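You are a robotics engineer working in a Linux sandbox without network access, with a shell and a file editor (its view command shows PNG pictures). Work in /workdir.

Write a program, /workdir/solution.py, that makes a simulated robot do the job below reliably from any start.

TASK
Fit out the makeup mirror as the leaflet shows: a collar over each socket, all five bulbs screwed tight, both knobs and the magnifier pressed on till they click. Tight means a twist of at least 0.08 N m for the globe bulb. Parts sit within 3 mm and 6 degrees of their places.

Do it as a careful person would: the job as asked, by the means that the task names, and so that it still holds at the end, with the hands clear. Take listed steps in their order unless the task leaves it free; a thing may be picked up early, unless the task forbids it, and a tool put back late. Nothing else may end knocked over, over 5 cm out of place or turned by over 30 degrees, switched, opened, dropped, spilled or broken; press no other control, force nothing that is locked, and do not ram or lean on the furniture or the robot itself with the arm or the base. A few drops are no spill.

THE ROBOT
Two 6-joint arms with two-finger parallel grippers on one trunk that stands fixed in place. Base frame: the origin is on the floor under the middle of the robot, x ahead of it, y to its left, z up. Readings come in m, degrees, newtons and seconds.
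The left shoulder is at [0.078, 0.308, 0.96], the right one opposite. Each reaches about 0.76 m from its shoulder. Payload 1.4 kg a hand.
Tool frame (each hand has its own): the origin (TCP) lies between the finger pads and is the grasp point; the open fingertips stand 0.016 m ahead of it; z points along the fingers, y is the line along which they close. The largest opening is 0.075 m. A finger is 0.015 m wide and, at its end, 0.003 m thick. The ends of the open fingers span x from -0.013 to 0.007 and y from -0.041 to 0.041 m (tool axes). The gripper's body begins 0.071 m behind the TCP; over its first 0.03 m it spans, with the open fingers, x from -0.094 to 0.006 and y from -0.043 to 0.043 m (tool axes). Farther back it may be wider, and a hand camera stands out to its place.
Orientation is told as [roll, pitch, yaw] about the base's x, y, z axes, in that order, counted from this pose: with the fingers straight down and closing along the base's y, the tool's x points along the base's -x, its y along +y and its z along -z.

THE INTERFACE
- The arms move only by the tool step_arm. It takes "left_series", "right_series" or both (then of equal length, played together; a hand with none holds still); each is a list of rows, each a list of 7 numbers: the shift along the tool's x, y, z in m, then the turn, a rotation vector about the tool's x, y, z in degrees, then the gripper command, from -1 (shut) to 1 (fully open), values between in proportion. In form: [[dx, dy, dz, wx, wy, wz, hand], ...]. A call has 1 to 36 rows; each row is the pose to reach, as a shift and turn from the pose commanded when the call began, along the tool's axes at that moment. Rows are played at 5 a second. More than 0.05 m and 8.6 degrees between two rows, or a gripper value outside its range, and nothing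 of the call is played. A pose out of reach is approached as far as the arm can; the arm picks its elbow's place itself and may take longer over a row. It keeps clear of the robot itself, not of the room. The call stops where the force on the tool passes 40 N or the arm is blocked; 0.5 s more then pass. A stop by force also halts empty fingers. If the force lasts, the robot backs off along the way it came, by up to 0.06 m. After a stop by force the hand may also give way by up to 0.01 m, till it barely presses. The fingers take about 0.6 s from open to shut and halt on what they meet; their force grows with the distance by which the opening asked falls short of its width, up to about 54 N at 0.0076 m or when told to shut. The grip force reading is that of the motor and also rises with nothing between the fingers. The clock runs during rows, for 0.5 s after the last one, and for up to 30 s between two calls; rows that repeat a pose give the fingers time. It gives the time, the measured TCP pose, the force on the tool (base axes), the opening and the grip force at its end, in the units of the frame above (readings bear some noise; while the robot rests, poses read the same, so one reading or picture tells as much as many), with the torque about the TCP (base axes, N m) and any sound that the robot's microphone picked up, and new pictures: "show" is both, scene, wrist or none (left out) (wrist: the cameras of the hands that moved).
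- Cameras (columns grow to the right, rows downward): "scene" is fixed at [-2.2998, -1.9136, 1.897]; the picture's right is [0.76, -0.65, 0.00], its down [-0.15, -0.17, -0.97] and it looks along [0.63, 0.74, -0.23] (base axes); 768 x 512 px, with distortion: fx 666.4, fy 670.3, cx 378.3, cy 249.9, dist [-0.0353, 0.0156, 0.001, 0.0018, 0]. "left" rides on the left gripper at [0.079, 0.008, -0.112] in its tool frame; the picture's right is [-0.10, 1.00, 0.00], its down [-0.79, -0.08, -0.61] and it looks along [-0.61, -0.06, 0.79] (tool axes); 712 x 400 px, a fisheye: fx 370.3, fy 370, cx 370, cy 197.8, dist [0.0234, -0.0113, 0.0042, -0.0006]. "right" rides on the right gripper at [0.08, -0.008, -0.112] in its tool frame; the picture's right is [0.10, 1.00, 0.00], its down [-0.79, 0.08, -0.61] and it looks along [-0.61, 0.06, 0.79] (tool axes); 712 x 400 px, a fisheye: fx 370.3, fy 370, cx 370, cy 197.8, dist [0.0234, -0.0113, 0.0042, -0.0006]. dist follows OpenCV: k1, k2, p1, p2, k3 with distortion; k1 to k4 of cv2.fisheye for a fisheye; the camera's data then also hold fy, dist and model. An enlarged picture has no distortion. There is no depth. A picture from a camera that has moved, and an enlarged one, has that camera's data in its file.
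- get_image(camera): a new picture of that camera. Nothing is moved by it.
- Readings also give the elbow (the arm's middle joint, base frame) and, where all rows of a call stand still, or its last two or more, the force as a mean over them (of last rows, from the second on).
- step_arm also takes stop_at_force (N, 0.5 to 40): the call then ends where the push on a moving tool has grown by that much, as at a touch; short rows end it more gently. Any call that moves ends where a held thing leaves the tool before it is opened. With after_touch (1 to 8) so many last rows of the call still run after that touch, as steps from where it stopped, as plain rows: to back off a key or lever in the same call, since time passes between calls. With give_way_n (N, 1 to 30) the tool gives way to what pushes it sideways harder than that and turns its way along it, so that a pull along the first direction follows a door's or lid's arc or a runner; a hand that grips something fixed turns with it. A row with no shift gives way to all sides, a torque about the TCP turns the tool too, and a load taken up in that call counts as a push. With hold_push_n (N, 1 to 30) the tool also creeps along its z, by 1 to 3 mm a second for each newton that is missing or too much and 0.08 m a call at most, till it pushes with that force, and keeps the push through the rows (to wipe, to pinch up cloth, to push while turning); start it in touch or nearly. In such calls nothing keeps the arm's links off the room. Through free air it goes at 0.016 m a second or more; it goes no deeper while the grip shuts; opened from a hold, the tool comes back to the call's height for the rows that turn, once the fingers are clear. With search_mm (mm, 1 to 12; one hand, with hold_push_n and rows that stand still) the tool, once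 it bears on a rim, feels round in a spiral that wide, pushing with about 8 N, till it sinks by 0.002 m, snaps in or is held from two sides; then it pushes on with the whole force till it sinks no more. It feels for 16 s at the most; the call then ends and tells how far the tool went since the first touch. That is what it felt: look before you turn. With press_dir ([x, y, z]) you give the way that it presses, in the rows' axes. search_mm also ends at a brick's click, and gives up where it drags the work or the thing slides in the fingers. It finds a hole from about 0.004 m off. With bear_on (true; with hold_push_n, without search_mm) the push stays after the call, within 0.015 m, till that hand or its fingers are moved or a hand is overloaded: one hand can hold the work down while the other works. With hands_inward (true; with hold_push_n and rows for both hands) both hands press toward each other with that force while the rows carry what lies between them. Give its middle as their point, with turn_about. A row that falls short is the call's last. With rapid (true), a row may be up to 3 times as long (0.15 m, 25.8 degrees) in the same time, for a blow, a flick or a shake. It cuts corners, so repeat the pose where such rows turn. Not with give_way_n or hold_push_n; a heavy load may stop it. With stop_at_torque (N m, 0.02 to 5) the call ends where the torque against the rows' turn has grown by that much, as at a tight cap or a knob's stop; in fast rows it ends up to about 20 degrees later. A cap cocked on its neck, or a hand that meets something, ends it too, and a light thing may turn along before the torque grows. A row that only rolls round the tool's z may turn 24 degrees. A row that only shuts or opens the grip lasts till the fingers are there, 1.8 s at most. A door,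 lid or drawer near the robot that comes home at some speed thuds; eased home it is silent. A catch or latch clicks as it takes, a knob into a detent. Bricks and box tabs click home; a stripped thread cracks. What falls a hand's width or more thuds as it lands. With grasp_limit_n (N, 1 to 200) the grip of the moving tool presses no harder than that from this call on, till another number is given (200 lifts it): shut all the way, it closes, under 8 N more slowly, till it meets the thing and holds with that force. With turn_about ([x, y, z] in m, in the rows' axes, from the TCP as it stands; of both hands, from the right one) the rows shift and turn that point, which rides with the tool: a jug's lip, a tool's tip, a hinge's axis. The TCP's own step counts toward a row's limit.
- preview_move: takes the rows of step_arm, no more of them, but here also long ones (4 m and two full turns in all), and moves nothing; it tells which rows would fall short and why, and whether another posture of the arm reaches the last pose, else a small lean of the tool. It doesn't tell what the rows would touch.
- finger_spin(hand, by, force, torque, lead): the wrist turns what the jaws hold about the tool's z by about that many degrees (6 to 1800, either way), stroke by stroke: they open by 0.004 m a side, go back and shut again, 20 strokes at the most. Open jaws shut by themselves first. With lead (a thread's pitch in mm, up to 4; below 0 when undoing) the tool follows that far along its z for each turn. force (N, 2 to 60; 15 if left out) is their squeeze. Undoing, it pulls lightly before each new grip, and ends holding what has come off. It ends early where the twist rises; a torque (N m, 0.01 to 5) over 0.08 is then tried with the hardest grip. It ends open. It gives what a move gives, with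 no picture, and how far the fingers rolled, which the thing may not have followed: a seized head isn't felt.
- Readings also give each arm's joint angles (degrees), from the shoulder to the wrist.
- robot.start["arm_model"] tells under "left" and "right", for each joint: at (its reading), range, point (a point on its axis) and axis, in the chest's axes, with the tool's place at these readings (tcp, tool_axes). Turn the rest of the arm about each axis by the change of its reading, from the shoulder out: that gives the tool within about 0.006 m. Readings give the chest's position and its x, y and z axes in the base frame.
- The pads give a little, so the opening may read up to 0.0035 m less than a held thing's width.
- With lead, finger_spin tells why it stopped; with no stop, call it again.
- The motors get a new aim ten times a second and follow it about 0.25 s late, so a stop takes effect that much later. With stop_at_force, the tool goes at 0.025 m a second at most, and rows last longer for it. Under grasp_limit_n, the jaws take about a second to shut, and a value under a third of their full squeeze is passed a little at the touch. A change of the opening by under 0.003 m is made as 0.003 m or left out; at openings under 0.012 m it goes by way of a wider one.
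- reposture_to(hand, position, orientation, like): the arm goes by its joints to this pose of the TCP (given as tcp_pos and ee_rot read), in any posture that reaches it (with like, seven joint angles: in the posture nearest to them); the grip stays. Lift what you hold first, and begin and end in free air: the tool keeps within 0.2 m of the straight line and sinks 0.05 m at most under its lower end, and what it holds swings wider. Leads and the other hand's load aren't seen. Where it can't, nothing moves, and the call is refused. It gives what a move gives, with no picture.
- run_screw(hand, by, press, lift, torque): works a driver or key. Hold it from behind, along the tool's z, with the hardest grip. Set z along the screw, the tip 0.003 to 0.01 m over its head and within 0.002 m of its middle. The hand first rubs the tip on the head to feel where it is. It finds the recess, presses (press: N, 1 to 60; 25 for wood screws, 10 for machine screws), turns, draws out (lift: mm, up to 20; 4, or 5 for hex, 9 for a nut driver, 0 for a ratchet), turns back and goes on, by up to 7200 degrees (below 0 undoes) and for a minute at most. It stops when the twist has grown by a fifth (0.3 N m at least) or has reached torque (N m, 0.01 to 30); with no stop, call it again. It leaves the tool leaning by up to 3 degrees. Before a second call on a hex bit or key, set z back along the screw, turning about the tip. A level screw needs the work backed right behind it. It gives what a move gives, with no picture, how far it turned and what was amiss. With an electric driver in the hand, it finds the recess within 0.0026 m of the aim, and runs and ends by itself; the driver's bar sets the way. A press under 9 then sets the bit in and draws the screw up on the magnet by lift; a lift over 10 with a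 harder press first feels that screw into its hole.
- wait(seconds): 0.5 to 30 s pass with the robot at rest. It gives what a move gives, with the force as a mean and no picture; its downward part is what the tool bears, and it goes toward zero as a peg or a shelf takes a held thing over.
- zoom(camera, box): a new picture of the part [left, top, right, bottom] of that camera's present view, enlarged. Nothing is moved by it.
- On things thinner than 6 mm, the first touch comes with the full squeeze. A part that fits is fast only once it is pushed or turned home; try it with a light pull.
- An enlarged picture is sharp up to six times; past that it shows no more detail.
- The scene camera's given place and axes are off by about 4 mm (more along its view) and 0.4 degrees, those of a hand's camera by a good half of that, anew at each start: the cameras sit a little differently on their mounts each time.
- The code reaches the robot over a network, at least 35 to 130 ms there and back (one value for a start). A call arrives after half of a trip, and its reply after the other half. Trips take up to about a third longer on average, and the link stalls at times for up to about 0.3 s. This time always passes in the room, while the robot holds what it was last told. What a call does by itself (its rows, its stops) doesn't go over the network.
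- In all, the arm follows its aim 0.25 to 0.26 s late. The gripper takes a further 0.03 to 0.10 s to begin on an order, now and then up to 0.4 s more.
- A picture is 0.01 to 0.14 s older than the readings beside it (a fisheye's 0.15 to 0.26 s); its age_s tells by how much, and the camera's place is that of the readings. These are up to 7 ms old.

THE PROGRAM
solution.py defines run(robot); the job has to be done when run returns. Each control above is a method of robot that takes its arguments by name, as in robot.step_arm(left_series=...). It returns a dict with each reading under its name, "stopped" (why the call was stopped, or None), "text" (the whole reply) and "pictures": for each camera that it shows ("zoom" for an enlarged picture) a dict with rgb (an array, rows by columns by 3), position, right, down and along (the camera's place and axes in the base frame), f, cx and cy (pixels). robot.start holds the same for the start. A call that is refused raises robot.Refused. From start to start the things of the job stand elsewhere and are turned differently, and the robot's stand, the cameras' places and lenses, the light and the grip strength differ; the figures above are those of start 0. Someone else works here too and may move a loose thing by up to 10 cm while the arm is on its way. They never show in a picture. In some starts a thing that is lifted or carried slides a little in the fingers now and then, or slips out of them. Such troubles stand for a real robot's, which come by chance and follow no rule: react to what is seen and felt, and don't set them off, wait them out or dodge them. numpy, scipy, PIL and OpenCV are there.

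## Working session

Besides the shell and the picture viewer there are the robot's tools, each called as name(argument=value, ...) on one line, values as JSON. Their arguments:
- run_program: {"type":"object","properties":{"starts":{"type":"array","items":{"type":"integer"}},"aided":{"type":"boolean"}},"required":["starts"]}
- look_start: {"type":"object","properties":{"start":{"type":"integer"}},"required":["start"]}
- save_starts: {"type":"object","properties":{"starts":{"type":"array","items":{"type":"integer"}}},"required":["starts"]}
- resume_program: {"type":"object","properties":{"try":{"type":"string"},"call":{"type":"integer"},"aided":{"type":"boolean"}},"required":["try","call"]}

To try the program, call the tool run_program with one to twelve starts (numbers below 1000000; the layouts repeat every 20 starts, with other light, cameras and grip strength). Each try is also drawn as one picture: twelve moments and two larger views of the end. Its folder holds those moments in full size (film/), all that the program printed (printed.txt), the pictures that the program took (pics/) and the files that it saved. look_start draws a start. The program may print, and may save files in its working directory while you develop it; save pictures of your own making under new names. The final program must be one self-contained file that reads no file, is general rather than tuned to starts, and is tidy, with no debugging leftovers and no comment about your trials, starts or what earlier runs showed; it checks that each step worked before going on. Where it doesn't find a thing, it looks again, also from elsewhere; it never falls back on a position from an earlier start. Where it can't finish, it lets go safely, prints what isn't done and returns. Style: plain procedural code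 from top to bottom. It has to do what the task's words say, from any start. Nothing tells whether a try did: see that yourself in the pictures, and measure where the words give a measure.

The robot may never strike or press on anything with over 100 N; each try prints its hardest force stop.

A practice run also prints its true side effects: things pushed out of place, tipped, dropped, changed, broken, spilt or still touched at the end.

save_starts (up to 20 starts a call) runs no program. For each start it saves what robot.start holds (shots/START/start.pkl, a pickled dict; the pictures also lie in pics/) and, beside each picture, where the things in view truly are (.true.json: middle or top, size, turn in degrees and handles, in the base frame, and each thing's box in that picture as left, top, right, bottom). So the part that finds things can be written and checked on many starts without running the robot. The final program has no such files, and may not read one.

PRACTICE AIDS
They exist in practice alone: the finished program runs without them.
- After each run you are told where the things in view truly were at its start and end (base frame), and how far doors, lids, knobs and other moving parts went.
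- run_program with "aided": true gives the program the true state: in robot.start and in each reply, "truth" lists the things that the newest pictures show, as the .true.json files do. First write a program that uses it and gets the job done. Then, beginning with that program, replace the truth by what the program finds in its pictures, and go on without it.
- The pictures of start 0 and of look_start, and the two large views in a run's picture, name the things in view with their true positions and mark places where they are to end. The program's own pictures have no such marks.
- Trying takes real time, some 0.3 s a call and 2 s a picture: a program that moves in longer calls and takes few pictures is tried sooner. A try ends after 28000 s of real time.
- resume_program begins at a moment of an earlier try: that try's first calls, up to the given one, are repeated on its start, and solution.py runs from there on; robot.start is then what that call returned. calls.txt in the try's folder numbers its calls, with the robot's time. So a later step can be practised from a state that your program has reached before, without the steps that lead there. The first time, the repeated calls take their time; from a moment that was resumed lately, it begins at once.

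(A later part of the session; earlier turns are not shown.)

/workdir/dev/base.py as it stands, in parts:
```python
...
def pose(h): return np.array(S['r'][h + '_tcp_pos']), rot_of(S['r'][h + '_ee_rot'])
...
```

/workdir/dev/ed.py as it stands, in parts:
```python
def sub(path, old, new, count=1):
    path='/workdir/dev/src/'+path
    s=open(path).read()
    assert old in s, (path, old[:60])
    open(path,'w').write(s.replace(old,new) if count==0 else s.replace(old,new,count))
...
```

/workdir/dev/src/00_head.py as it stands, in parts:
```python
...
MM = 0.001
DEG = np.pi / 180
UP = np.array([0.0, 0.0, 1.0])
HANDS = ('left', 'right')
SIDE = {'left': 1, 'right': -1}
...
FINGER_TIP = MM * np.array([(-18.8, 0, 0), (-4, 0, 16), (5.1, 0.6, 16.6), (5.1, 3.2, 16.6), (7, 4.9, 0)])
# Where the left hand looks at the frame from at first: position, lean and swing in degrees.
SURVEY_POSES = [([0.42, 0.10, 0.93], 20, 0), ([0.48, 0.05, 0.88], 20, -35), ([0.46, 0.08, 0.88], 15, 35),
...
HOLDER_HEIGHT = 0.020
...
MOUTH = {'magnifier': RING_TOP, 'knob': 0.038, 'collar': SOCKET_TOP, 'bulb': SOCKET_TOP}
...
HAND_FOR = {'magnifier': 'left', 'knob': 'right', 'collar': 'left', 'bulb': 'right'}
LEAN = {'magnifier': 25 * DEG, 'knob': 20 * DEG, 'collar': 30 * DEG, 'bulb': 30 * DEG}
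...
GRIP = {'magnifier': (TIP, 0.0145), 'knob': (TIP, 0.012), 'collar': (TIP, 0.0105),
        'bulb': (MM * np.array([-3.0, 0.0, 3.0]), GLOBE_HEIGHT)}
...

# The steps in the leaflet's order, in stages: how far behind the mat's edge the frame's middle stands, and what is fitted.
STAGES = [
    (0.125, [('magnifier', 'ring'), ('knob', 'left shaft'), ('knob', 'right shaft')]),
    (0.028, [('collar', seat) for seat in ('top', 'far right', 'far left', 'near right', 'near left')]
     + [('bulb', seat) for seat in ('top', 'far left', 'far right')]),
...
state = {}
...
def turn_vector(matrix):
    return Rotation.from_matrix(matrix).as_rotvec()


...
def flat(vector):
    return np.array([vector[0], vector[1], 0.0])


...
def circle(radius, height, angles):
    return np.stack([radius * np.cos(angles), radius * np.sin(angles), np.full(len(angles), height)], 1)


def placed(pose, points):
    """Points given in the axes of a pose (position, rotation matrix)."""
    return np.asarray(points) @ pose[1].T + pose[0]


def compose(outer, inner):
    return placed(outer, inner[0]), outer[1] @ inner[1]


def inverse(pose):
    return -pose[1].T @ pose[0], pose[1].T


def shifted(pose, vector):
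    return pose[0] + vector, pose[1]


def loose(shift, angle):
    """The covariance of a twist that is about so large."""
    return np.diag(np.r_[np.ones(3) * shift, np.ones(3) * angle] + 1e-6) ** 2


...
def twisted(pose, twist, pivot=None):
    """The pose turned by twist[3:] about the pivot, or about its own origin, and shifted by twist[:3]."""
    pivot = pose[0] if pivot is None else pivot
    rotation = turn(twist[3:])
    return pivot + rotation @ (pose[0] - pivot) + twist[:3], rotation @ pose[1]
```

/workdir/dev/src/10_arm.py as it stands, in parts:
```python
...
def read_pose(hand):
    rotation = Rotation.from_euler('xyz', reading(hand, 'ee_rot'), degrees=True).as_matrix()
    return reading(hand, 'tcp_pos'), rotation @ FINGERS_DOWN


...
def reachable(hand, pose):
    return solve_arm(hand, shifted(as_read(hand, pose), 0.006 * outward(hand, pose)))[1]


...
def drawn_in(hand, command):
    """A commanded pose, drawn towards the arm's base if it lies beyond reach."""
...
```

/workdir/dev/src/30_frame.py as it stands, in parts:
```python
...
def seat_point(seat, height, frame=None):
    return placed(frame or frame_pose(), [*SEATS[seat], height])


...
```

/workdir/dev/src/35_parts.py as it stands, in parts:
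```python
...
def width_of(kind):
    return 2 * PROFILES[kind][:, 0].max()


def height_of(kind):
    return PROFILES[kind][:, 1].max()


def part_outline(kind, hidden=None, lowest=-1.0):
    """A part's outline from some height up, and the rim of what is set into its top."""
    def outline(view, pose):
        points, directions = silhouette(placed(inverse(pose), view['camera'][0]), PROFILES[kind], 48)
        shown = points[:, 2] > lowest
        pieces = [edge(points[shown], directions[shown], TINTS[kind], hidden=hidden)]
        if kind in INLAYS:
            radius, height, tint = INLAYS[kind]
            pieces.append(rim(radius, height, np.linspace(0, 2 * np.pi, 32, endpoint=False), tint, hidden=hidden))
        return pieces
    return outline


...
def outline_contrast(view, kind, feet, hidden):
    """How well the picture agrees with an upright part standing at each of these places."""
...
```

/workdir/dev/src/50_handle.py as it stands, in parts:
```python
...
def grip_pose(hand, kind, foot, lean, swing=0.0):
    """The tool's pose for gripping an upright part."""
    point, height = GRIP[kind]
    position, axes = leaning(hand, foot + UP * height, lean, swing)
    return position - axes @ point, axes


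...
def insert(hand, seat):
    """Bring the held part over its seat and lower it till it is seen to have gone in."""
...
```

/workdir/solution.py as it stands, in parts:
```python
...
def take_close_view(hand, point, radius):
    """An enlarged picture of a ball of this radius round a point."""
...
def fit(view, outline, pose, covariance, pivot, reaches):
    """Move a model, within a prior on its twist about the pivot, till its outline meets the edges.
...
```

```bash
cd /workdir; cat dev/src/50_handle.py
```

```text
# ---------------------------------------------------------------- taking up a part

def grip_pose(hand, kind, foot, lean, swing=0.0):
    """The tool's pose for gripping an upright part."""
    point, height = GRIP[kind]
    position, axes = leaning(hand, foot + UP * height, lean, swing)
    return position - axes @ point, axes


def lean_for(hand, kind, seat):
    """The least lean of the fingers at which a hand can work on a seat, or None."""
    swings = (-SWING, SWING) if kind == 'bulb' else (0.0,)
    for lean in np.arange(LEAN[kind], 46 * DEG, 2.5 * DEG):
        if all(reachable(hand, grip_pose(hand, kind, seat_point(seat, MOUTH[kind] + 0.015), lean, swing)) for swing in swings):
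            return lean
    return None


def plan_grip(hand, kind, feet, least_lean):
    """Of the parts at these feet, the one that a hand can best take: its foot and the fingers' lean and swing; or None."""
    options = []
    for foot in feet:
        for swing in np.array([0, 20, -20, 40, -40, 60, -60]) * DEG:
            leans = np.arange(least_lean, 46 * DEG, 5 * DEG)
            lean = next((lean for lean in leans if reachable(hand, grip_pose(hand, kind, foot + UP * 0.05, lean, swing))), None)
            if lean is None:
                continue
            room = min(0.006, clearance(grip_pose(hand, kind, foot, lean, swing), width_of(kind) + JAW_ROOM, foot))
            effort = 0.003 * abs(swing) + 0.01 * (lean - least_lean + foot[0]) + 0.001 * abs(foot[1])
            on_frame = foot[2] > MAT_TOP + 0.015
            options.append((effort - room - on_frame, foot, lean, swing))
            if room == 0.006:
                break
    return min(options, key=lambda option: option[0])[1:] if options else None


def choose_part(kind, seat):
    """A hand that reaches both a part of this kind and the seat, with its grip; looks about till there is one."""
    hands = [hand for hand in sorted(HANDS, key=lambda hand: hand != HAND_FOR[kind]) if lean_for(hand, kind, seat)]
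    for hand in hands:
        for place in (None, *search_places(hand)[1:]):
            if place is not None:
                update_parts(look_over(hand, place), kind, place, 0.22)
            plan = plan_grip(hand, kind, state['parts'][kind], lean_for(hand, kind, seat))
            if plan:
                return hand, plan
    raise Mishap(f'no {kind} is found within reach')


def take(hand, kind, foot, lean, swing):
    """Grip a part, lift it and see how it lies in the fingers."""
    note('plan', kind, hand, foot, 'lean %.0f swing %.0f room %.1f' % (lean / DEG, swing / DEG, clearance(grip_pose(hand, kind, foot, lean, swing), width_of(kind) + JAW_ROOM, foot) / MM))  #dbg
    above = UP * (height_of(kind) - GRIP[kind][1] + 0.022)
    park_other(hand)
    set_jaws({hand: width_of(kind) + JAW_ROOM})
    travel(hand, shifted(grip_pose(hand, kind, foot, lean, swing), above + UP * 0.02))
    forget_part(kind, foot)
    state['lost'] = hand, kind, foot
    seen = [foot]

    def find_goal(view):
        if view is not None:
            found = spot_parts(view, kind, flat(seen[-1]) + UP * foot[2], 0.015)
            if not found:
                raise Mishap(f'the {kind} is not where it was seen')
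            seen.append(found[0])
        return shifted(grip_pose(hand, kind, seen[-1], lean, swing), above)

    miss = steer(hand, find_goal, 2 * MM, 4)
    lift(hand, miss[2] - above[2])
    view = look(hand)
    result = fit(view, globe_outline if kind == 'bulb' else part_outline(kind), (seen[-1], np.eye(3)),
                 loose([3 * MM, 3 * MM, 1.5 * MM], 0.3 * DEG), seen[-1], (16, 12, 8, 5, 3, 2))
    miss = twist_between(view['tool'], grip_pose(hand, kind, result['pose'][0], lean, swing))
    note('at grip', result['matched'], int(result['matched'] / max(result['share'], 0.01)), miss[:3] / MM, miss[3:] / DEG)  #dbg
    if result['share'] < 0.4 or np.linalg.norm(miss[:3]) > 0.007:
        raise Mishap(f'the {kind} is not seen between the fingers')
    set_jaws({hand: 0.0}, SQUEEZE[kind])
    pose = compose(inverse(view['tool']), result['pose'])
    state['held'][hand] = {'kind': kind, 'lean': lean, 'pose': shifted(pose, placed(pose, UP * GRIP[kind][1]) * [0, -1, 0])}
    state['lost'] = None
    lift(hand, 0.035)
    measure_held(hand)


def let_go(hand):
    """Open the fingers and draw them up off the part."""
    kind = state['held'][hand]['kind']
    state['held'][hand] = None
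    set_jaws({hand: width_of(kind) + JAW_ROOM})
    lift(hand, 0.03)


def carry_pose(hand, foot, swing=0.0):
    """The tool's pose at which the held part stands upright on this point."""
    held = state['held'][hand]
    axes = leaning(hand, foot, held['lean'], swing)[1]
    axes = turn(np.cross(axes @ held['pose'][1][:, 2], UP)) @ axes
    return foot - axes @ held['pose'][0], axes


def held_height(hand, seat):
    """The height of the held part's foot over a seat, drawn halfway along the line of sight towards the seat's axis."""
    foot = placed(tool_pose(hand), state['held'][hand]['pose'][0])
    sight = foot - placed(tool_pose(hand), state['camera place'][hand])
    return foot[2] - MAT_TOP + 0.5 * sight[2] * (flat(seat_point(seat, 0.0) - foot) @ sight) / (flat(sight) @ sight)


def free_spot(hand):
    """A point of the mat beside the frame's lane, as near to the arm as there is room."""
    def merit(spot):
        gaps = [apart(spot, foot) - width_of(kind) / 2 for kind, foot in obstacles()]
        gaps += [(np.abs(placed(inverse(block), spot)) - size)[:2].max() for block, size in blocks()]
        return min(0.05, *gaps) - 0.05 * apart(spot, arm_base(hand))

    return max((placed(state['home'], [back - state['mat']['front'], side * SIDE[hand], 0.0])
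                for back in np.arange(0.035, 0.18, 0.015) for side in np.arange(0.2, state['mat'][hand] - 0.03, 0.015)), key=merit)


def put_down(hand):
    """Set the held part down on a free spot of the mat."""
    kind, spot = state['held'][hand]['kind'], free_spot(hand)
    travel(hand, carry_pose(hand, spot + UP * 0.02))
    miss = twist_between(look(hand)['tool'], carry_pose(hand, spot))
    play({hand: [twisted(state['command'][hand], miss)]}, pace=0.004)
    let_go(hand)
    state['lost'] = hand, kind, spot


def recover():
    """Put down what the hands hold, and look for the part that was put down, dropped or missed."""
    for hand in HANDS:
        if state['held'][hand]:
            put_down(hand)
    if state['lost']:
        (hand, kind, place), state['lost'] = state['lost'], None
        set_jaws({hand: width_of(kind) + JAW_ROOM})
        lift(hand, 0.04)
        update_parts(look_over(hand, place), kind, place, 0.14)
        note('LOST', kind, place, [np.round(f, 3).tolist() for f in state['parts'][kind]], [(t['centre'], t['tilt']) for t in truth(kind if kind != 'bulb' else 'globe')])  #dbg


# ---------------------------------------------------------------- fitting a part

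def insert(hand, seat):
    """Bring the held part over its seat and lower it till it is seen to have gone in."""
    kind = state['held'][hand]['kind']
    depth = min(MOUTH[kind] - RESTING[kind] + MM, 0.007)
    travel(hand, carry_pose(hand, seat_point(seat, MOUTH[kind] + 0.025)))
    for offset in [np.zeros(3), np.zeros(3), *circle(1.2 * MM, 0.0, np.arange(6) * 2.1 + np.arange(6) // 3)]:
        look(hand)
        measure_held(hand)
        miss = steer(hand, lambda view: carry_pose(hand, seat_point(seat, MOUTH[kind] + 0.004) + offset), 0.9 * MM, 6)
        for sink in (0.004 + depth - miss[2], 0.004):
            lift(hand, -sink, pace=0.003)
            look(hand)
            note('lowered', kind, seat, (placed(inverse(frame_pose()), placed(tool_pose(hand), state['held'][hand]['pose'][0])) - [*SEATS[seat], 0]) / MM, reading(hand, 'contact_force'))  #dbg
            if held_height(hand, seat) < ENTERED[kind] + MM:
                measure_held(hand, seat_outline(kind))
                note('height', held_height(hand, seat) / MM)  #dbg
                if held_height(hand, seat) < ENTERED[kind]:
                    lift(hand, min(0.0, RESTING[kind] - held_height(hand, seat)), pace=0.003)
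                    return
        lift(hand, 0.03)
    raise Mishap(f'the {kind} did not go into its seat')


def sits(hand, kind, seat):
    """Whether a part is seen resting straight on its seat; looks again from above if not."""
    for again in (False, True):
        if again:
            look_over(hand, seat_point(seat, 0.0))
        seen = measure_seated(hand, kind, seat, RESTING[kind])
        if seen and seen['aside'] < 2.5 * MM and seen['height'] < RESTING[kind] + 2 * MM and seen['tilt'] < 5 * DEG:
            return True
    return False


def seat_part(kind, seat):
    """Take up a part and put it on its seat; returns the hand, which still holds a bulb."""
    hand, plan = choose_part(kind, seat)
    take(hand, kind, *plan)
    try:
        insert(hand, seat)
        if kind == 'bulb':
            return hand
        state['lost'] = hand, kind, seat_point(seat, 0.0)
        let_go(hand)
    except Mishap:
        if state['held'][hand] or apart(state['lost'][2], seat_point(seat, 0.0)) > 0.02:
            raise
        set_jaws({hand: width_of(kind) + JAW_ROOM})
        lift(hand, 0.03)
    state['fitted'].append((kind, seat))
    if not sits(hand, kind, seat):
        state['fitted'].pop()
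        state['parts'][kind] += spot_parts(look(hand), kind, seat_point(seat, MOUTH[kind]), 0.012)
        raise Mishap(f'the {kind} does not sit on its seat')
    state['lost'] = None
    return hand


def press_home(hand, kind, seat, clicks):
    """Press on a part in its seat with the shut fingertips, harder by steps, till one more click is heard."""
    lean = lean_for(hand, kind, seat) or LEAN[kind]

    def goal(rise):
        position, axes = leaning(hand, seat_point(seat, RESTING[kind] + height_of(kind) + rise), lean)
        return position - axes @ PRESS_POINT, axes

    for hardest in (28, 34, 34):
        if state['clicks'] > clicks:
            break
        set_jaws({hand: 0.0}, 20)
        travel(hand, goal(0.02))
        miss = steer(hand, lambda view: goal(0.005), 2 * MM, 4)
        lift(hand, miss[2] - 0.008, pace=0.003)
        start = read_pose(hand)
        for force in (4, 8, *range(12, hardest, 3)):
            pose = shifted(start, UP * (read_pose(hand)[0] - start[0]))
            play({hand: [loaded(hand, pose, -UP * force, placed(pose, PRESS_POINT))]}, pace=0.008, rest=2)
            note('press', force, (placed(inverse(frame_pose()), placed(tool_pose(hand), PRESS_POINT)) - [*SEATS[seat], 0]) / MM, reading(hand, 'contact_force'))  #dbg
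            if state['clicks'] > clicks:
                break
        play({hand: [start, shifted(start, UP * 0.03)]}, pace=0.008, rest=0)
        set_jaws({hand: width_of(kind) + JAW_ROOM})
    if state['clicks'] == clicks:
        raise Mishap(f'the {kind} did not click home')


def stroke(hand, seat, angle):
    """Turn the gripped bulb clockwise with a light push; True if the twist rose to tight."""
    tool, axis = tool_pose(hand), seat_point(seat, 0.0)
    error = twist_between(as_read(hand, tool), read_pose(hand))
    path = [loaded(hand, twisted(as_read(hand, twisted(tool, [0, 0, 0, 0, 0, -turned], axis)), error), -UP * 3)
            for turned in np.linspace(0, angle, int(angle / (10 * DEG)) + 2)]
    before = read_pose(hand)  #dbg
    play({hand: path[:1]}, rest=0)
    text = play({hand: path[1:]}, rest=1, stop_at_torque=TIGHT)
    note('stroke', '%.1f' % (twist_between(before, read_pose(hand))[5] / DEG), 'T', reading(hand, 'wrist_torque'), 'F', reading(hand, 'contact_force'), 'g %.1f' % reading(hand, 'grip_force'))  #dbg
    play({hand: [read_pose(hand)]}, rest=0)
    return 'the torque grew' in text


def screw_in(hand, seat):
    """Turn the bulb down stroke by stroke, till it is home and twice stops the hand with its twist."""
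    lean, height, stops = lean_for(hand, 'bulb', seat) or 45 * DEG, RESTING['bulb'], 0
    if state['held'][hand]:
        state['held'][hand] = None
        state['fitted'].append(('bulb', seat))
        stroke(hand, seat, SWING)
    else:
        travel(hand, grip_pose(hand, 'bulb', seat_point(seat, height + 0.04), lean))
        look(hand)
    for count in range(26):
        set_jaws({hand: 0.06})
        foot = seat_point(seat, height)
        swung = twist_between(grip_pose(hand, 'bulb', foot, lean), tool_pose(hand))[5]
        state['seen offset'][hand] = np.zeros(6)
        play({hand: [as_read(hand, grip_pose(hand, 'bulb', foot, lean, swing)) for swing in np.linspace(swung, SWING, 6)]})
        if stops or count % 4 == 0:
            seen = measure_seated(hand, 'bulb', seat, height)
            height = seen['height'] if seen else height
            if stops >= 2 and seen and height < SEATED['bulb'] + MM:
                lift(hand, 0.055)
                return
        set_jaws({hand: 0.0}, SQUEEZE['bulb'])
        if reading(hand, 'width') < 0.8 * width_of('bulb'):
            state['fitted'].remove(('bulb', seat))
            state['lost'] = hand, 'bulb', foot
            raise Mishap('the bulb is not in its socket')
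        stops = stops + 1 if stroke(hand, seat, 2 * SWING) else 0
        height = max(SEATED['bulb'], height - PITCH * SWING / np.pi)
    set_jaws({hand: 0.06})
    raise Mishap('the bulb did not come tight')
```

```bash
cd /workdir; cat dev/src/60_shift.py dev/src/80_start.py dev/src/90_dbg.py; cat dev/build.sh dev/m_none.py dev/sm.sh dev/lg.sh
```

```text
# ---------------------------------------------------------------- shifting the frame

def shove(points, target):
    """Move both hands, which bear on these points of the frame, till the frame is seen at a pose."""
    for _ in range(3):
        ways = {hand: placed(target, point) - placed(frame_pose(), point) for hand, point in points.items()}
        if max(np.linalg.norm(way) for way in ways.values()) < 0.007:
            break
        start = {hand: read_pose(hand) for hand in HANDS}
        paths = {}
        for hand, way in ways.items():
            poses = [shifted(start[hand], (way + 0.003 * unit(way)) * share) for share in (0.0, 0.5, 1.0)]
            paths[hand] = [loaded(hand, pose, 3.5 * unit(way), placed(pose, TIP)) for pose in poses]
        play(paths, pace=0.008)
        play({hand: [read_pose(hand)] for hand in HANDS})
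        state['mean'][30:32] += np.mean([read_pose(hand)[0] - start[hand][0] for hand in HANDS], 0)[:2]
        loosen_frame(4 * MM, 2 * DEG)
        look('left')
        note('shoved', frame_pose()[0], state['mean'][32] / DEG, 'target', target[0], tr('frame'))  #dbg


def bring_hands(points, opening):
    """Lower each hand's fingertips to a point of the frame."""
    for hand, point in points.items():
        def goal(lean, rise):
            position, axes = leaning(hand, placed(frame_pose(), point) + UP * rise, lean)
            return position - axes @ TIP, axes

        lean = next((lean for lean in np.arange(32, 51, 3) * DEG if reachable(hand, goal(lean, 0.03))), None)
        if lean is None:
            raise Mishap('the frame is out of reach')
        set_jaws({hand: opening}, 10)
        for _ in range(3):
            travel(hand, goal(lean, 0.03))
            miss = twist_between(look(hand)['tool'], goal(lean, 0.0))
            if np.linalg.norm(miss[:2]) < 0.008:
                break
        play({hand: [twisted(state['command'][hand], miss)]}, pace=0.008)


def leave_frame():
    play({hand: [drawn_in(hand, shifted(state['command'][hand], UP * 0.05))] for hand in HANDS})
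    loosen_frame(MM, 0.5 * DEG)
    for hand in HANDS:
        look(hand)
    note('frame', frame_pose()[0], state['mean'][32] / DEG, tr('frame'))  #dbg


def draw_frame(target):
    """Take the frame by its two near sockets and slide it to a pose."""
    points = {hand: [*SEATS['near ' + hand], SLAB_TOP + 0.0105] for hand in HANDS}
    opening = 0.054 if any(kind == 'collar' for kind, _ in state['fitted']) else 0.04
    bring_hands(points, opening)
    set_jaws({hand: 0.0 for hand in HANDS}, 40)
    shove(points, target)
    set_jaws({hand: opening for hand in HANDS})
    leave_frame()


def push_frame(target):
    """Push the frame away by its front edge, with the shut fingers of both hands."""
    points = {hand: [-SLAB_HALF[0] - 0.022, 0.085 * SIDE[hand], 0.014] for hand in HANDS}
    ahead = frame_pose()[1][:, 0]
    bring_hands(points, 0.0)
    play({hand: [shifted(state['command'][hand], 0.014 * ahead)] for hand in HANDS}, pace=0.008)
    shove(points, target)
    play({hand: [shifted(state['command'][hand], -0.015 * ahead)] for hand in HANDS})
    leave_frame()


def place_frame(target):
    """Slide the frame till it is seen near a pose."""
    for attempt in range(4):
        way = placed(inverse(frame_pose()), target[0])
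        near_bulb = any(('bulb', 'near ' + hand) in state['fitted'] for hand in HANDS)
        if abs(way[0]) < 0.018 and abs(way[1]) < 0.04:
            return
        if attempt == 3 or (near_bulb and way[0] < 0.018):
            raise Mishap('the frame is not where it should be')
        if way[0] > 0.018 and (near_bulb or abs(way[1]) < 0.04):
            push_frame(target)
        else:
            draw_frame(target)


def lane():
    """How far to the right and to the left of its first place the frame may slide past the loose things."""
    low, high = -0.03, 0.03
    spans = [(foot, width_of(kind) / 2) for kind, feet in state['parts'].items() for foot in feet]
    for middle, half in spans + [(block[0], size[1]) for block, size in state['holders']]:
        side = placed(inverse(state['home']), middle)[1]
        room = abs(side) - half - SLAB_HALF[1] - 0.008
        low, high = (low, min(high, room)) if side > 0 else (max(low, -room), high)
    return low, high


def clear_lane():
    """Find the loose parts, and move aside those that the frame would run into."""
    for _ in range(4):
        look_for_parts()
        note_holder()
        low, high = lane()
        if low <= high:
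            return
        kind, foot = min(((kind, foot) for kind, feet in state['parts'].items() for foot in feet),
                         key=lambda part: abs(placed(inverse(state['home']), part[1])[1]))
        hand = HAND_FOR[kind]
        plan = plan_grip(hand, kind, [foot], LEAN[kind])
        if plan and kind != 'bulb':
            try:
                take(hand, kind, *plan)
            except Mishap as trouble:
                print(f'Looking again: {trouble}.')
            recover()
    raise Mishap("the frame's way is not free")


def work_place(depth):
    """Where the frame's middle is this far behind the mat's edge, in the free lane and a little nearer to the right arm."""
    low, high = lane()
    side = np.clip(-0.02 - state['home'][0][1], low, high) if low < high else (low + high) / 2
    return compose(state['home'], (np.array([depth - state['mat']['front'], side, 0.0]), np.eye(3)))


# ---------------------------------------------------------------- the job

def begin(robot):
    arm_errors = np.r_[np.array([0.7, 0.7, 0.7, 2.5, 2.0, 2.5]) * DEG, [2.5 * MM] * 3, [0.4 * DEG] * 3, [8 * MM] * 3]
    state.clear()
    state.update({'robot': robot, 'readings': dict(robot.start), 'wide view': {}, 'clicks': 0,
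                  'to do': [step for _, stage in STAGES for step in stage],
                  'home': None, 'mat': {}, 'holders': [], 'parts': {kind: [] for kind in HAND_FOR}, 'fitted': [], 'lost': None,
                  'jaws': {hand: 1.0 for hand in HANDS}, 'held': {hand: None for hand in HANDS},
                  'chain': {hand: arm_chain(robot.start, hand) for hand in HANDS},
                  'lead': {hand: np.zeros(6) for hand in HANDS},
                  'mount error': {hand: np.zeros(3) for hand in HANDS},
                  'seen offset': {hand: np.zeros(6) for hand in HANDS},
                  'mean': np.r_[np.zeros(30), 0.64, 0.0, 0.0],
                  'covariance': np.diag(np.r_[arm_errors, arm_errors, 0.03, 0.03, 5 * DEG]) ** 2})
    state['command'] = {hand: read_pose(hand) for hand in HANDS}
    state['sent'] = dict(state['command'])
    state['camera place'] = {hand: placed(inverse(read_pose(hand)), robot.start['pictures'][hand]['position']) for hand in HANDS}


def fit_part(kind, seat, place):
    """Put a part on its seat, with several tries, and make it fast."""
    for _ in range(7):
        note('==== ', kind, seat)  #dbg
        try:
            recover()
            place_frame(place)
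            clicks = state['clicks']
            hand = seat_part(kind, seat)
            if kind == 'bulb':
                screw_in(hand, seat)
            elif kind != 'collar':
                press_home(hand, kind, seat, clicks)
            return
        except Mishap as trouble:
            if (kind, seat) in state['fitted']:
                raise
            note('MISHAP', trouble)  #dbg
            print(f'Trying again: {trouble}.')
    raise Mishap(f'the {kind} could not be put on its seat')


def leave():
    """Put down what is held, slide the frame back to its first place and take the hands away."""
    for step in (recover, lambda: state['home'] and place_frame(state['home']), lambda: park('left'), lambda: park('right')):
        try:
            step()
        except Mishap as trouble:
            note('MISHAP', trouble)  #dbg
            print(f'While leaving: {trouble}.')


def run(robot):
    begin(robot)
    try:
        survey()
        for depth, stage in STAGES:
            if depth - state['mat']['front'] < placed(inverse(state['home']), frame_pose()[0])[0]:
                clear_lane()
            place = work_place(depth)
            for kind, seat in stage:
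                fit_part(kind, seat, place)
                state['to do'].remove((kind, seat))
    except Mishap as trouble:
        note('MISHAP', trouble)  #dbg
        print(f'Stopped: {trouble}.')
    leave()
    note('ALL DONE' if not state['to do'] else 'NOT DONE', 'cpu', time.process_time())  #dbg
    dump()  #dbg
    undone = ', '.join(f'{kind} ({seat})' for kind, seat in state['to do'])
    print(f'Not done: {undone}.' if undone else 'All parts are fitted.')
import pickle, time, traceback
np.set_printoptions(precision=4, suppress=True, linewidth=220)
DBG = {'file': None, 'views': [], 'n': 0, 'calls': 0}
def fmt(a):
    if isinstance(a, np.ndarray) and a.dtype.kind == 'f':
        return '[' + ' '.join(('%.4f' if np.abs(a).max() < 1 and np.abs(a).max() > 0.3 else '%.1f' if np.abs(a).max() > 2 else '%.3f') % v for v in a.ravel()) + ']'
    if isinstance(a, (float, np.floating)): return '%.4g' % a
    return str(a)
def note(*a):
    if DBG['file'] is None: DBG['file'] = open('dbg.txt', 'w')
    print('%6.1f' % state['readings']['t'], *[fmt(x) for x in a], file=DBG['file'], flush=True)
def trace(reply, paths):
    extra = [l for l in reply['text'].split('\n') if not l.startswith(('left_', 'right_', 'chest', 't:', 'stops so far', 'left joints', 'right joints'))]
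    extra = [l for l in extra if 'allow a turn' not in l]
    if extra: note('   !!', extra)
    for h in paths:
        note('      .', h[0], reading(h, 'tcp_pos'), 'err', (read_pose(h)[0] - state['command'][h][0]) / MM, 'rot', reading(h, 'ee_rot'), 'F', reading(h, 'contact_force'), 'T', reading(h, 'wrist_torque'), 'w %.1f' % (reading(h, 'width') / MM), 'g %.0f' % reading(h, 'grip_force'), 'q', reading(h, 'joint angles'))
def flush_views():
    if DBG.get('vf') is None:
        DBG['vf'] = open('views.pkl', 'wb'); pickle.dump({k: v for k, v in state['robot'].start.items() if k != 'pictures'}, DBG['vf'])
    for v in DBG['views']: pickle.dump(v, DBG['vf'])
    DBG['views'] = []; DBG['vf'].flush()
def keep_view(view):
    flush_views()
    DBG['n'] += 1; view['n'] = DBG['n']; view['marks'] = []
    snap = {k: v for k, v in state.items() if k not in ('robot', 'wide view', 'readings')}
    snap['readings'] = {k: v for k, v in state['readings'].items() if k not in ('pictures', 'arm_model')}
    DBG['views'].append({'n': DBG['n'], 'calls': DBG['calls'], 'hand': view['hand'], 'picture': dict(view['picture'], rgb=cv2.imencode('.png', view['picture']['rgb'], [cv2.IMWRITE_PNG_COMPRESSION, 1])[1]), 'state': pickle.dumps(snap), 'marks': view['marks']})
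    note('view', DBG['n'], view['hand'], 'zoom' if view['scale'] > 1.1 else '', 'call', DBG['calls'])
def load_views(path, keep=None):
    f = open(path, 'rb'); d = pickle.load(f)
    if 'views' in d: return d
    views = []
    while True:
        try: v = pickle.load(f)
        except Exception: break
        if keep is None or v['n'] in keep: views.append(v)
    return {'start': d, 'views': views}
def keep_fit(view, pixels, matched, miss):
    view.setdefault('marks', []).append((pixels, matched, miss))
def truth(name):
    return [t for t in state['readings'].get('truth', []) if name in t['name']]
def dump():
    flush_views()
def restore(robot, run, n):
    import glob
    d = load_views(glob.glob(f'/workdir/runs/{run}*')[0] + '/views.pkl', [n])
    v = [v for v in d['views'] if v['n'] == n][0]
    state.clear(); state.update(pickle.loads(v['state'])); state['robot'] = robot; state['wide view'] = {}
    state['readings'].update(robot.start)
    DBG['n'] = 1000
    for hand in HANDS: take_view(hand)
def tr(name, near=None):
    l = [(t['centre'], t['tilt'], t['yaw']) for t in truth(name)]
    return l if near is None or not l else min(l, key=lambda t: np.linalg.norm(np.array(t[0]) - near))
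#!/bin/bash
# usage: build.sh mainfile
cd /workdir; cat dev/src/[0-8]*.py dev/src/90_dbg.py dev/$1 > solution.py; cat dev/src/[0-8]*.py dev/src/90_dbg.py > dev/lib.py; python3 -m py_compile solution.py
#!/bin/bash
# compact summary of a run
/workdir/dev/lg.sh $1 | grep -E "====|lowered|!!|MISHAP|NOT|frame \[|plan|miss|ALL DONE|Error|Mishap|stroke" | awk '/====/{printf "\n%d %s %s %s:", $1,$3,$4,$5; n=0; next} /plan/{printf " L%s/%s", $(NF-4), $(NF-2); next} /MISHAP/{printf " <%s>", substr($0,8,110); next} / miss /{printf "m"; next} /lowered/{match($0,/\[[^]]*\]/); printf " %s", substr($0,RSTART,RLENGTH); next} /snap/{printf " snap"; next} /stroke/{n++; next} /torque grew/{printf " T%d", n; next} / frame /{printf " F%s,%s,%s", substr($3,2,5),substr($4,1,6),substr($6,1,4); next} {printf " <%s>", substr($0,8,90)}'; echo
#!/bin/bash
# usage: lg.sh [run] ; prints dbg without pose lines
d=$(ls -d /workdir/runs/${1}* | tail -1)
grep -vE "UNSETTLED|view [0-9]|frame fit|  twist|spot|  \. [lr] " $d/dbg.txt | cut -c1-${W:-170}
```

```bash
cd /workdir; cat dev/ed.py; cat dev/src/[0-8]*.py | grep -v '#dbg$' | awk 'length>125 {print length": "$0}'
```

```text
def sub(path, old, new, count=1):
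    path='/workdir/dev/src/'+path
    s=open(path).read()
    assert old in s, (path, old[:60])
    open(path,'w').write(s.replace(old,new) if count==0 else s.replace(old,new,count))
def between(path, a, b, new):
    path='/workdir/dev/src/'+path
    s=open(path).read(); i=s.index(a); j=s.index(b,i) if b else len(s)
    open(path,'w').write(s[:i]+new+s[j:])
126:             series[hand + '_series'] = [[*p.tolist(), *(turn_vector(r) / DEG).tolist(), state['jaws'][hand]] for p, r in part]
131:         twists = best[random.integers(len(best), size=count)] + shrink * random.multivariate_normal(np.zeros(6), covariance, count)
126:         pairs.append((*(feet[:, None] + circle(radius + step, height, angles[:, 0]) for step in (-2.2 * MM, 1.8 * MM)), tint))
129:     scores = np.concatenate([outline_contrast(view, kind, some, hidden) for some in np.array_split(feet, 1 + len(feet) // 5000)])
130:         result = fit(view, part_outline(kind, hidden), (foot, np.eye(3)), loose([5 * MM, 5 * MM, MM], 0.3 * DEG), foot, (5, 3, 2))
138:         result = {'pose': twisted(pose, np.r_[3 * MM * shift * view['camera'][1][:, 1], 10 * DEG * tilt * view['tool'][1][:, 1]], middle)}
136:     view = take_close_view(hand, middle - UP * (GRIP[kind][1] - height_of(kind) / 2), 0.6 * max(width_of(kind), height_of(kind)) + 0.01)
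126:     view = take_close_view(hand, placed(pose, UP * 0.55 * height_of(kind)), 0.5 * max(width_of(kind), height_of(kind)) + 0.01)
132:             path = [drawn_in(hand, shifted(pose, UP * (level - pose[0][2]))) for pose in (start, end) if pose[0][2] < level - 0.003]
132:         state['holders'].append((compose(state['home'], (flat(low + high) / 2, np.eye(3))), np.r_[(high - low) / 2, HOLDER_HEIGHT]))
127:         if all(reachable(hand, grip_pose(hand, kind, seat_point(seat, MOUTH[kind] + 0.015), lean, swing)) for swing in swings):
128:             lean = next((lean for lean in leans if reachable(hand, grip_pose(hand, kind, foot + UP * 0.05, lean, swing))), None)
131:                 for back in np.arange(0.035, 0.18, 0.015) for side in np.arange(0.2, state['mat'][hand] - 0.03, 0.015)), key=merit)
127:                   'home': None, 'mat': {}, 'holders': [], 'parts': {kind: [] for kind in HAND_FOR}, 'fitted': [], 'lost': None,
129:     state['camera place'] = {hand: placed(inverse(read_pose(hand)), robot.start['pictures'][hand]['position']) for hand in HANDS}
```

```bash
cd /workdir; cat > /tmp/e1.py <<'EOF'
import sys; sys.path.insert(0,'/workdir/dev')
from ed import sub
sub('60_shift.py', "    side = np.clip(-0.02 - state['home'][0][1], low, high) if low < high else (low + high) / 2\n",
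 "    side = np.clip(-0.02 - state['home'][0][1], low, high) if low < high else np.clip((low + high) / 2, -LANE_ROOM, LANE_ROOM)\n".replace(
 "    side = np.clip(-0.02 - state['home'][0][1], low, high) if low < high else np.clip((low + high) / 2, -LANE_ROOM, LANE_ROOM)\n",
 "    if low > high:\n        low = high = np.clip((low + high) / 2, -LANE_ROOM, LANE_ROOM)\n    side = np.clip(-0.02 - state['home'][0][1], low, high)\n"))
sub('60_shift.py', "    low, high = -0.03, 0.03\n", "    low, high = -LANE_ROOM, LANE_ROOM\n")
sub('00_head.py', "# Where the left hand looks at the frame from at first", "SEARCH_AHEAD = 0.64  # the search for the frame spreads from this far in front of the robot\n# Where the left hand looks at the frame from at first")
sub('00_head.py', "# The steps in the leaflet's order, in stages: how far behind the mat's edge the frame's middle stands, and what is fitted.\n",
 "# The steps in the leaflet's order, in stages: how far behind the mat's edge the frame's middle stands, and what is\n# fitted there. On its way the frame may go a little to either side.\nLANE_ROOM = 0.03\n")
sub('80_start.py', "np.r_[np.zeros(30), 0.64, 0.0, 0.0]", "np.r_[np.zeros(30), SEARCH_AHEAD, 0.0, 0.0]")
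sub('10_arm.py', "            series[hand + '_series'] = [[*p.tolist(), *(turn_vector(r) / DEG).tolist(), state['jaws'][hand]] for p, r in part]\n",
 "            series[hand + '_series'] = [np.r_[shift, turn_vector(axes) / DEG, state['jaws'][hand]].tolist()\n                                        for shift, axes in part]\n")
sub('30_frame.py', "        twists = best[random.integers(len(best), size=count)] + shrink * random.multivariate_normal(np.zeros(6), covariance, count)\n",
 "        twists = best[random.integers(len(best), size=count)]\n        twists = twists + shrink * random.multivariate_normal(np.zeros(6), covariance, count)\n")
sub('35_parts.py', "        pairs.append((*(feet[:, None] + circle(radius + step, height, angles[:, 0]) for step in (-2.2 * MM, 1.8 * MM)), tint))\n",
 "        inside, outside = (feet[:, None] + circle(radius + step, height, angles[:, 0]) for step in (-2.2 * MM, 1.8 * MM))\n        pairs.append((inside, outside, tint))\n")
sub('35_parts.py', "    scores = np.concatenate([outline_contrast(view, kind, some, hidden) for some in np.array_split(feet, 1 + len(feet) // 5000)])\n",
 "    batches = np.array_split(feet, 1 + len(feet) // 5000)\n    scores = np.concatenate([outline_contrast(view, kind, batch, hidden) for batch in batches])\n")
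sub('35_parts.py', "        result = fit(view, part_outline(kind, hidden), (foot, np.eye(3)), loose([5 * MM, 5 * MM, MM], 0.3 * DEG), foot, (5, 3, 2))\n",
 "        result = fit(view, part_outline(kind, hidden), (foot, np.eye(3)),\n                     loose([5 * MM, 5 * MM, MM], 0.3 * DEG), foot, (5, 3, 2))\n")
sub('35_parts.py', "        result = {'pose': twisted(pose, np.r_[3 * MM * shift * view['camera'][1][:, 1], 10 * DEG * tilt * view['tool'][1][:, 1]], middle)}\n",
 "        slide = np.r_[3 * MM * shift * view['camera'][1][:, 1], 10 * DEG * tilt * view['tool'][1][:, 1]]\n        result = {'pose': twisted(pose, slide, middle)}\n")
sub('35_parts.py', "    view = take_close_view(hand, middle - UP * (GRIP[kind][1] - height_of(kind) / 2), 0.6 * max(width_of(kind), height_of(kind)) + 0.01)\n",
 "    view = take_close_view(hand, middle - UP * (GRIP[kind][1] - height_of(kind) / 2), 0.6 * size_of(kind) + 0.01)\n")
sub('35_parts.py', "0.5 * max(width_of(kind), height_of(kind)) + 0.01)", "0.5 * size_of(kind) + 0.01)")
sub('35_parts.py', "def part_outline(kind,", "def size_of(kind):\n    return max(width_of(kind), height_of(kind))\n\n\ndef part_outline(kind,")
sub('40_move.py', "            path = [drawn_in(hand, shifted(pose, UP * (level - pose[0][2]))) for pose in (start, end) if pose[0][2] < level - 0.003]\n",
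 "            path = [drawn_in(hand, shifted(pose, UP * (level - pose[0][2])))\n                    for pose in (start, end) if pose[0][2] < level - 0.003]\n")
sub('40_move.py', "        state['holders'].append((compose(state['home'], (flat(low + high) / 2, np.eye(3))), np.r_[(high - low) / 2, HOLDER_HEIGHT]))\n",
 "        pose = compose(state['home'], (flat(low + high) / 2, np.eye(3)))\n        state['holders'].append((pose, np.r_[(high - low) / 2, HOLDER_HEIGHT]))\n")
sub('50_handle.py', "    for lean in np.arange(LEAN[kind], 46 * DEG, 2.5 * DEG):\n        if all(reachable(hand, grip_pose(hand, kind, seat_point(seat, MOUTH[kind] + 0.015), lean, swing)) for swing in swings):\n",
 "    foot = seat_point(seat, MOUTH[kind] + 0.015)\n    for lean in np.arange(LEAN[kind], 46 * DEG, 2.5 * DEG):\n        if all(reachable(hand, grip_pose(hand, kind, foot, lean, swing)) for swing in swings):\n")
sub('50_handle.py', "            leans = np.arange(least_lean, 46 * DEG, 5 * DEG)\n            lean = next((lean for lean in leans if reachable(hand, grip_pose(hand, kind, foot + UP * 0.05, lean, swing))), None)\n",
 "            lean = next((lean for lean in np.arange(least_lean, 46 * DEG, 5 * DEG)\n                         if reachable(hand, grip_pose(hand, kind, foot + UP * 0.05, lean, swing))), None)\n")
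sub('50_handle.py', "    return max((placed(state['home'], [back - state['mat']['front'], side * SIDE[hand], 0.0])\n                for back in np.arange(0.035, 0.18, 0.015) for side in np.arange(0.2, state['mat'][hand] - 0.03, 0.015)), key=merit)\n",
 "    spots = [placed(state['home'], [back - state['mat']['front'], side * SIDE[hand], 0.0])\n             for back in np.arange(0.035, 0.18, 0.015) for side in np.arange(0.2, state['mat'][hand] - 0.03, 0.015)]\n    return max(spots, key=merit)\n")
sub('80_start.py', "                  'home': None, 'mat': {}, 'holders': [], 'parts': {kind: [] for kind in HAND_FOR}, 'fitted': [], 'lost': None,\n",
 "                  'home': None, 'mat': {}, 'holders': [], 'fitted': [], 'lost': None,\n                  'parts': {kind: [] for kind in HAND_FOR},\n")
sub('80_start.py', "    state['camera place'] = {hand: placed(inverse(read_pose(hand)), robot.start['pictures'][hand]['position']) for hand in HANDS}\n",
 "    state['camera place'] = {hand: placed(inverse(read_pose(hand)), robot.start['pictures'][hand]['position'])\n                             for hand in HANDS}\n")
EOF
python3 /tmp/e1.py; dev/final.sh; python3 dev/undef.py solution.py; awk 'length>122 {print length": "$0}' solution.py; grep -nE "note\(|trace\(|keep_|DBG|truth|dump" solution.py; cp -r dev/src dev/src_v5
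```

```text
1430 solution.py
undefined set()
unused {'run', '_'}
125:     for kind, foot in sorted(frame_solids(), key=lambda item: np.linalg.norm(item[1] + UP * PROFILES[item[0]][-1, 1] - eye)):
123:     return {'aside': np.linalg.norm(foot[:2] - SEATS[seat]), 'height': foot[2], 'tilt': np.arccos(result['pose'][1][2, 2])}
125:     tops = [foot[2] + height_of(kind) for kind, foot in obstacles() if np.linalg.norm(way - flat(foot), axis=1).min() < 0.16]
125:         state['mat'][hand] = find_mat_edge(view, aside, np.arange(0.34, 0.56, MM), np.linspace(-0.18 * ahead, 0 * ahead, 26))
123:     """Of the parts at these feet, the one that a hand can best take: its foot and the fingers' lean and swing; or None."""
124:     state['held'][hand] = {'kind': kind, 'lean': lean, 'pose': shifted(pose, placed(pose, UP * GRIP[kind][1]) * [0, -1, 0])}
123:         play({hand: [as_read(hand, grip_pose(hand, 'bulb', foot, lean, swing)) for swing in np.linspace(swung, SWING, 6)]})
124:     """Where the frame's middle is this far behind the mat's edge, in the free lane and a little nearer to the right arm."""
125:     for step in (recover, lambda: state['home'] and place_frame(state['home']), lambda: park('left'), lambda: park('right')):
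603:        start = guess_frame(view, covariance) if np.trace(covariance[:3, :3]) > (6 * MM) ** 2 else np.zeros(6)
```

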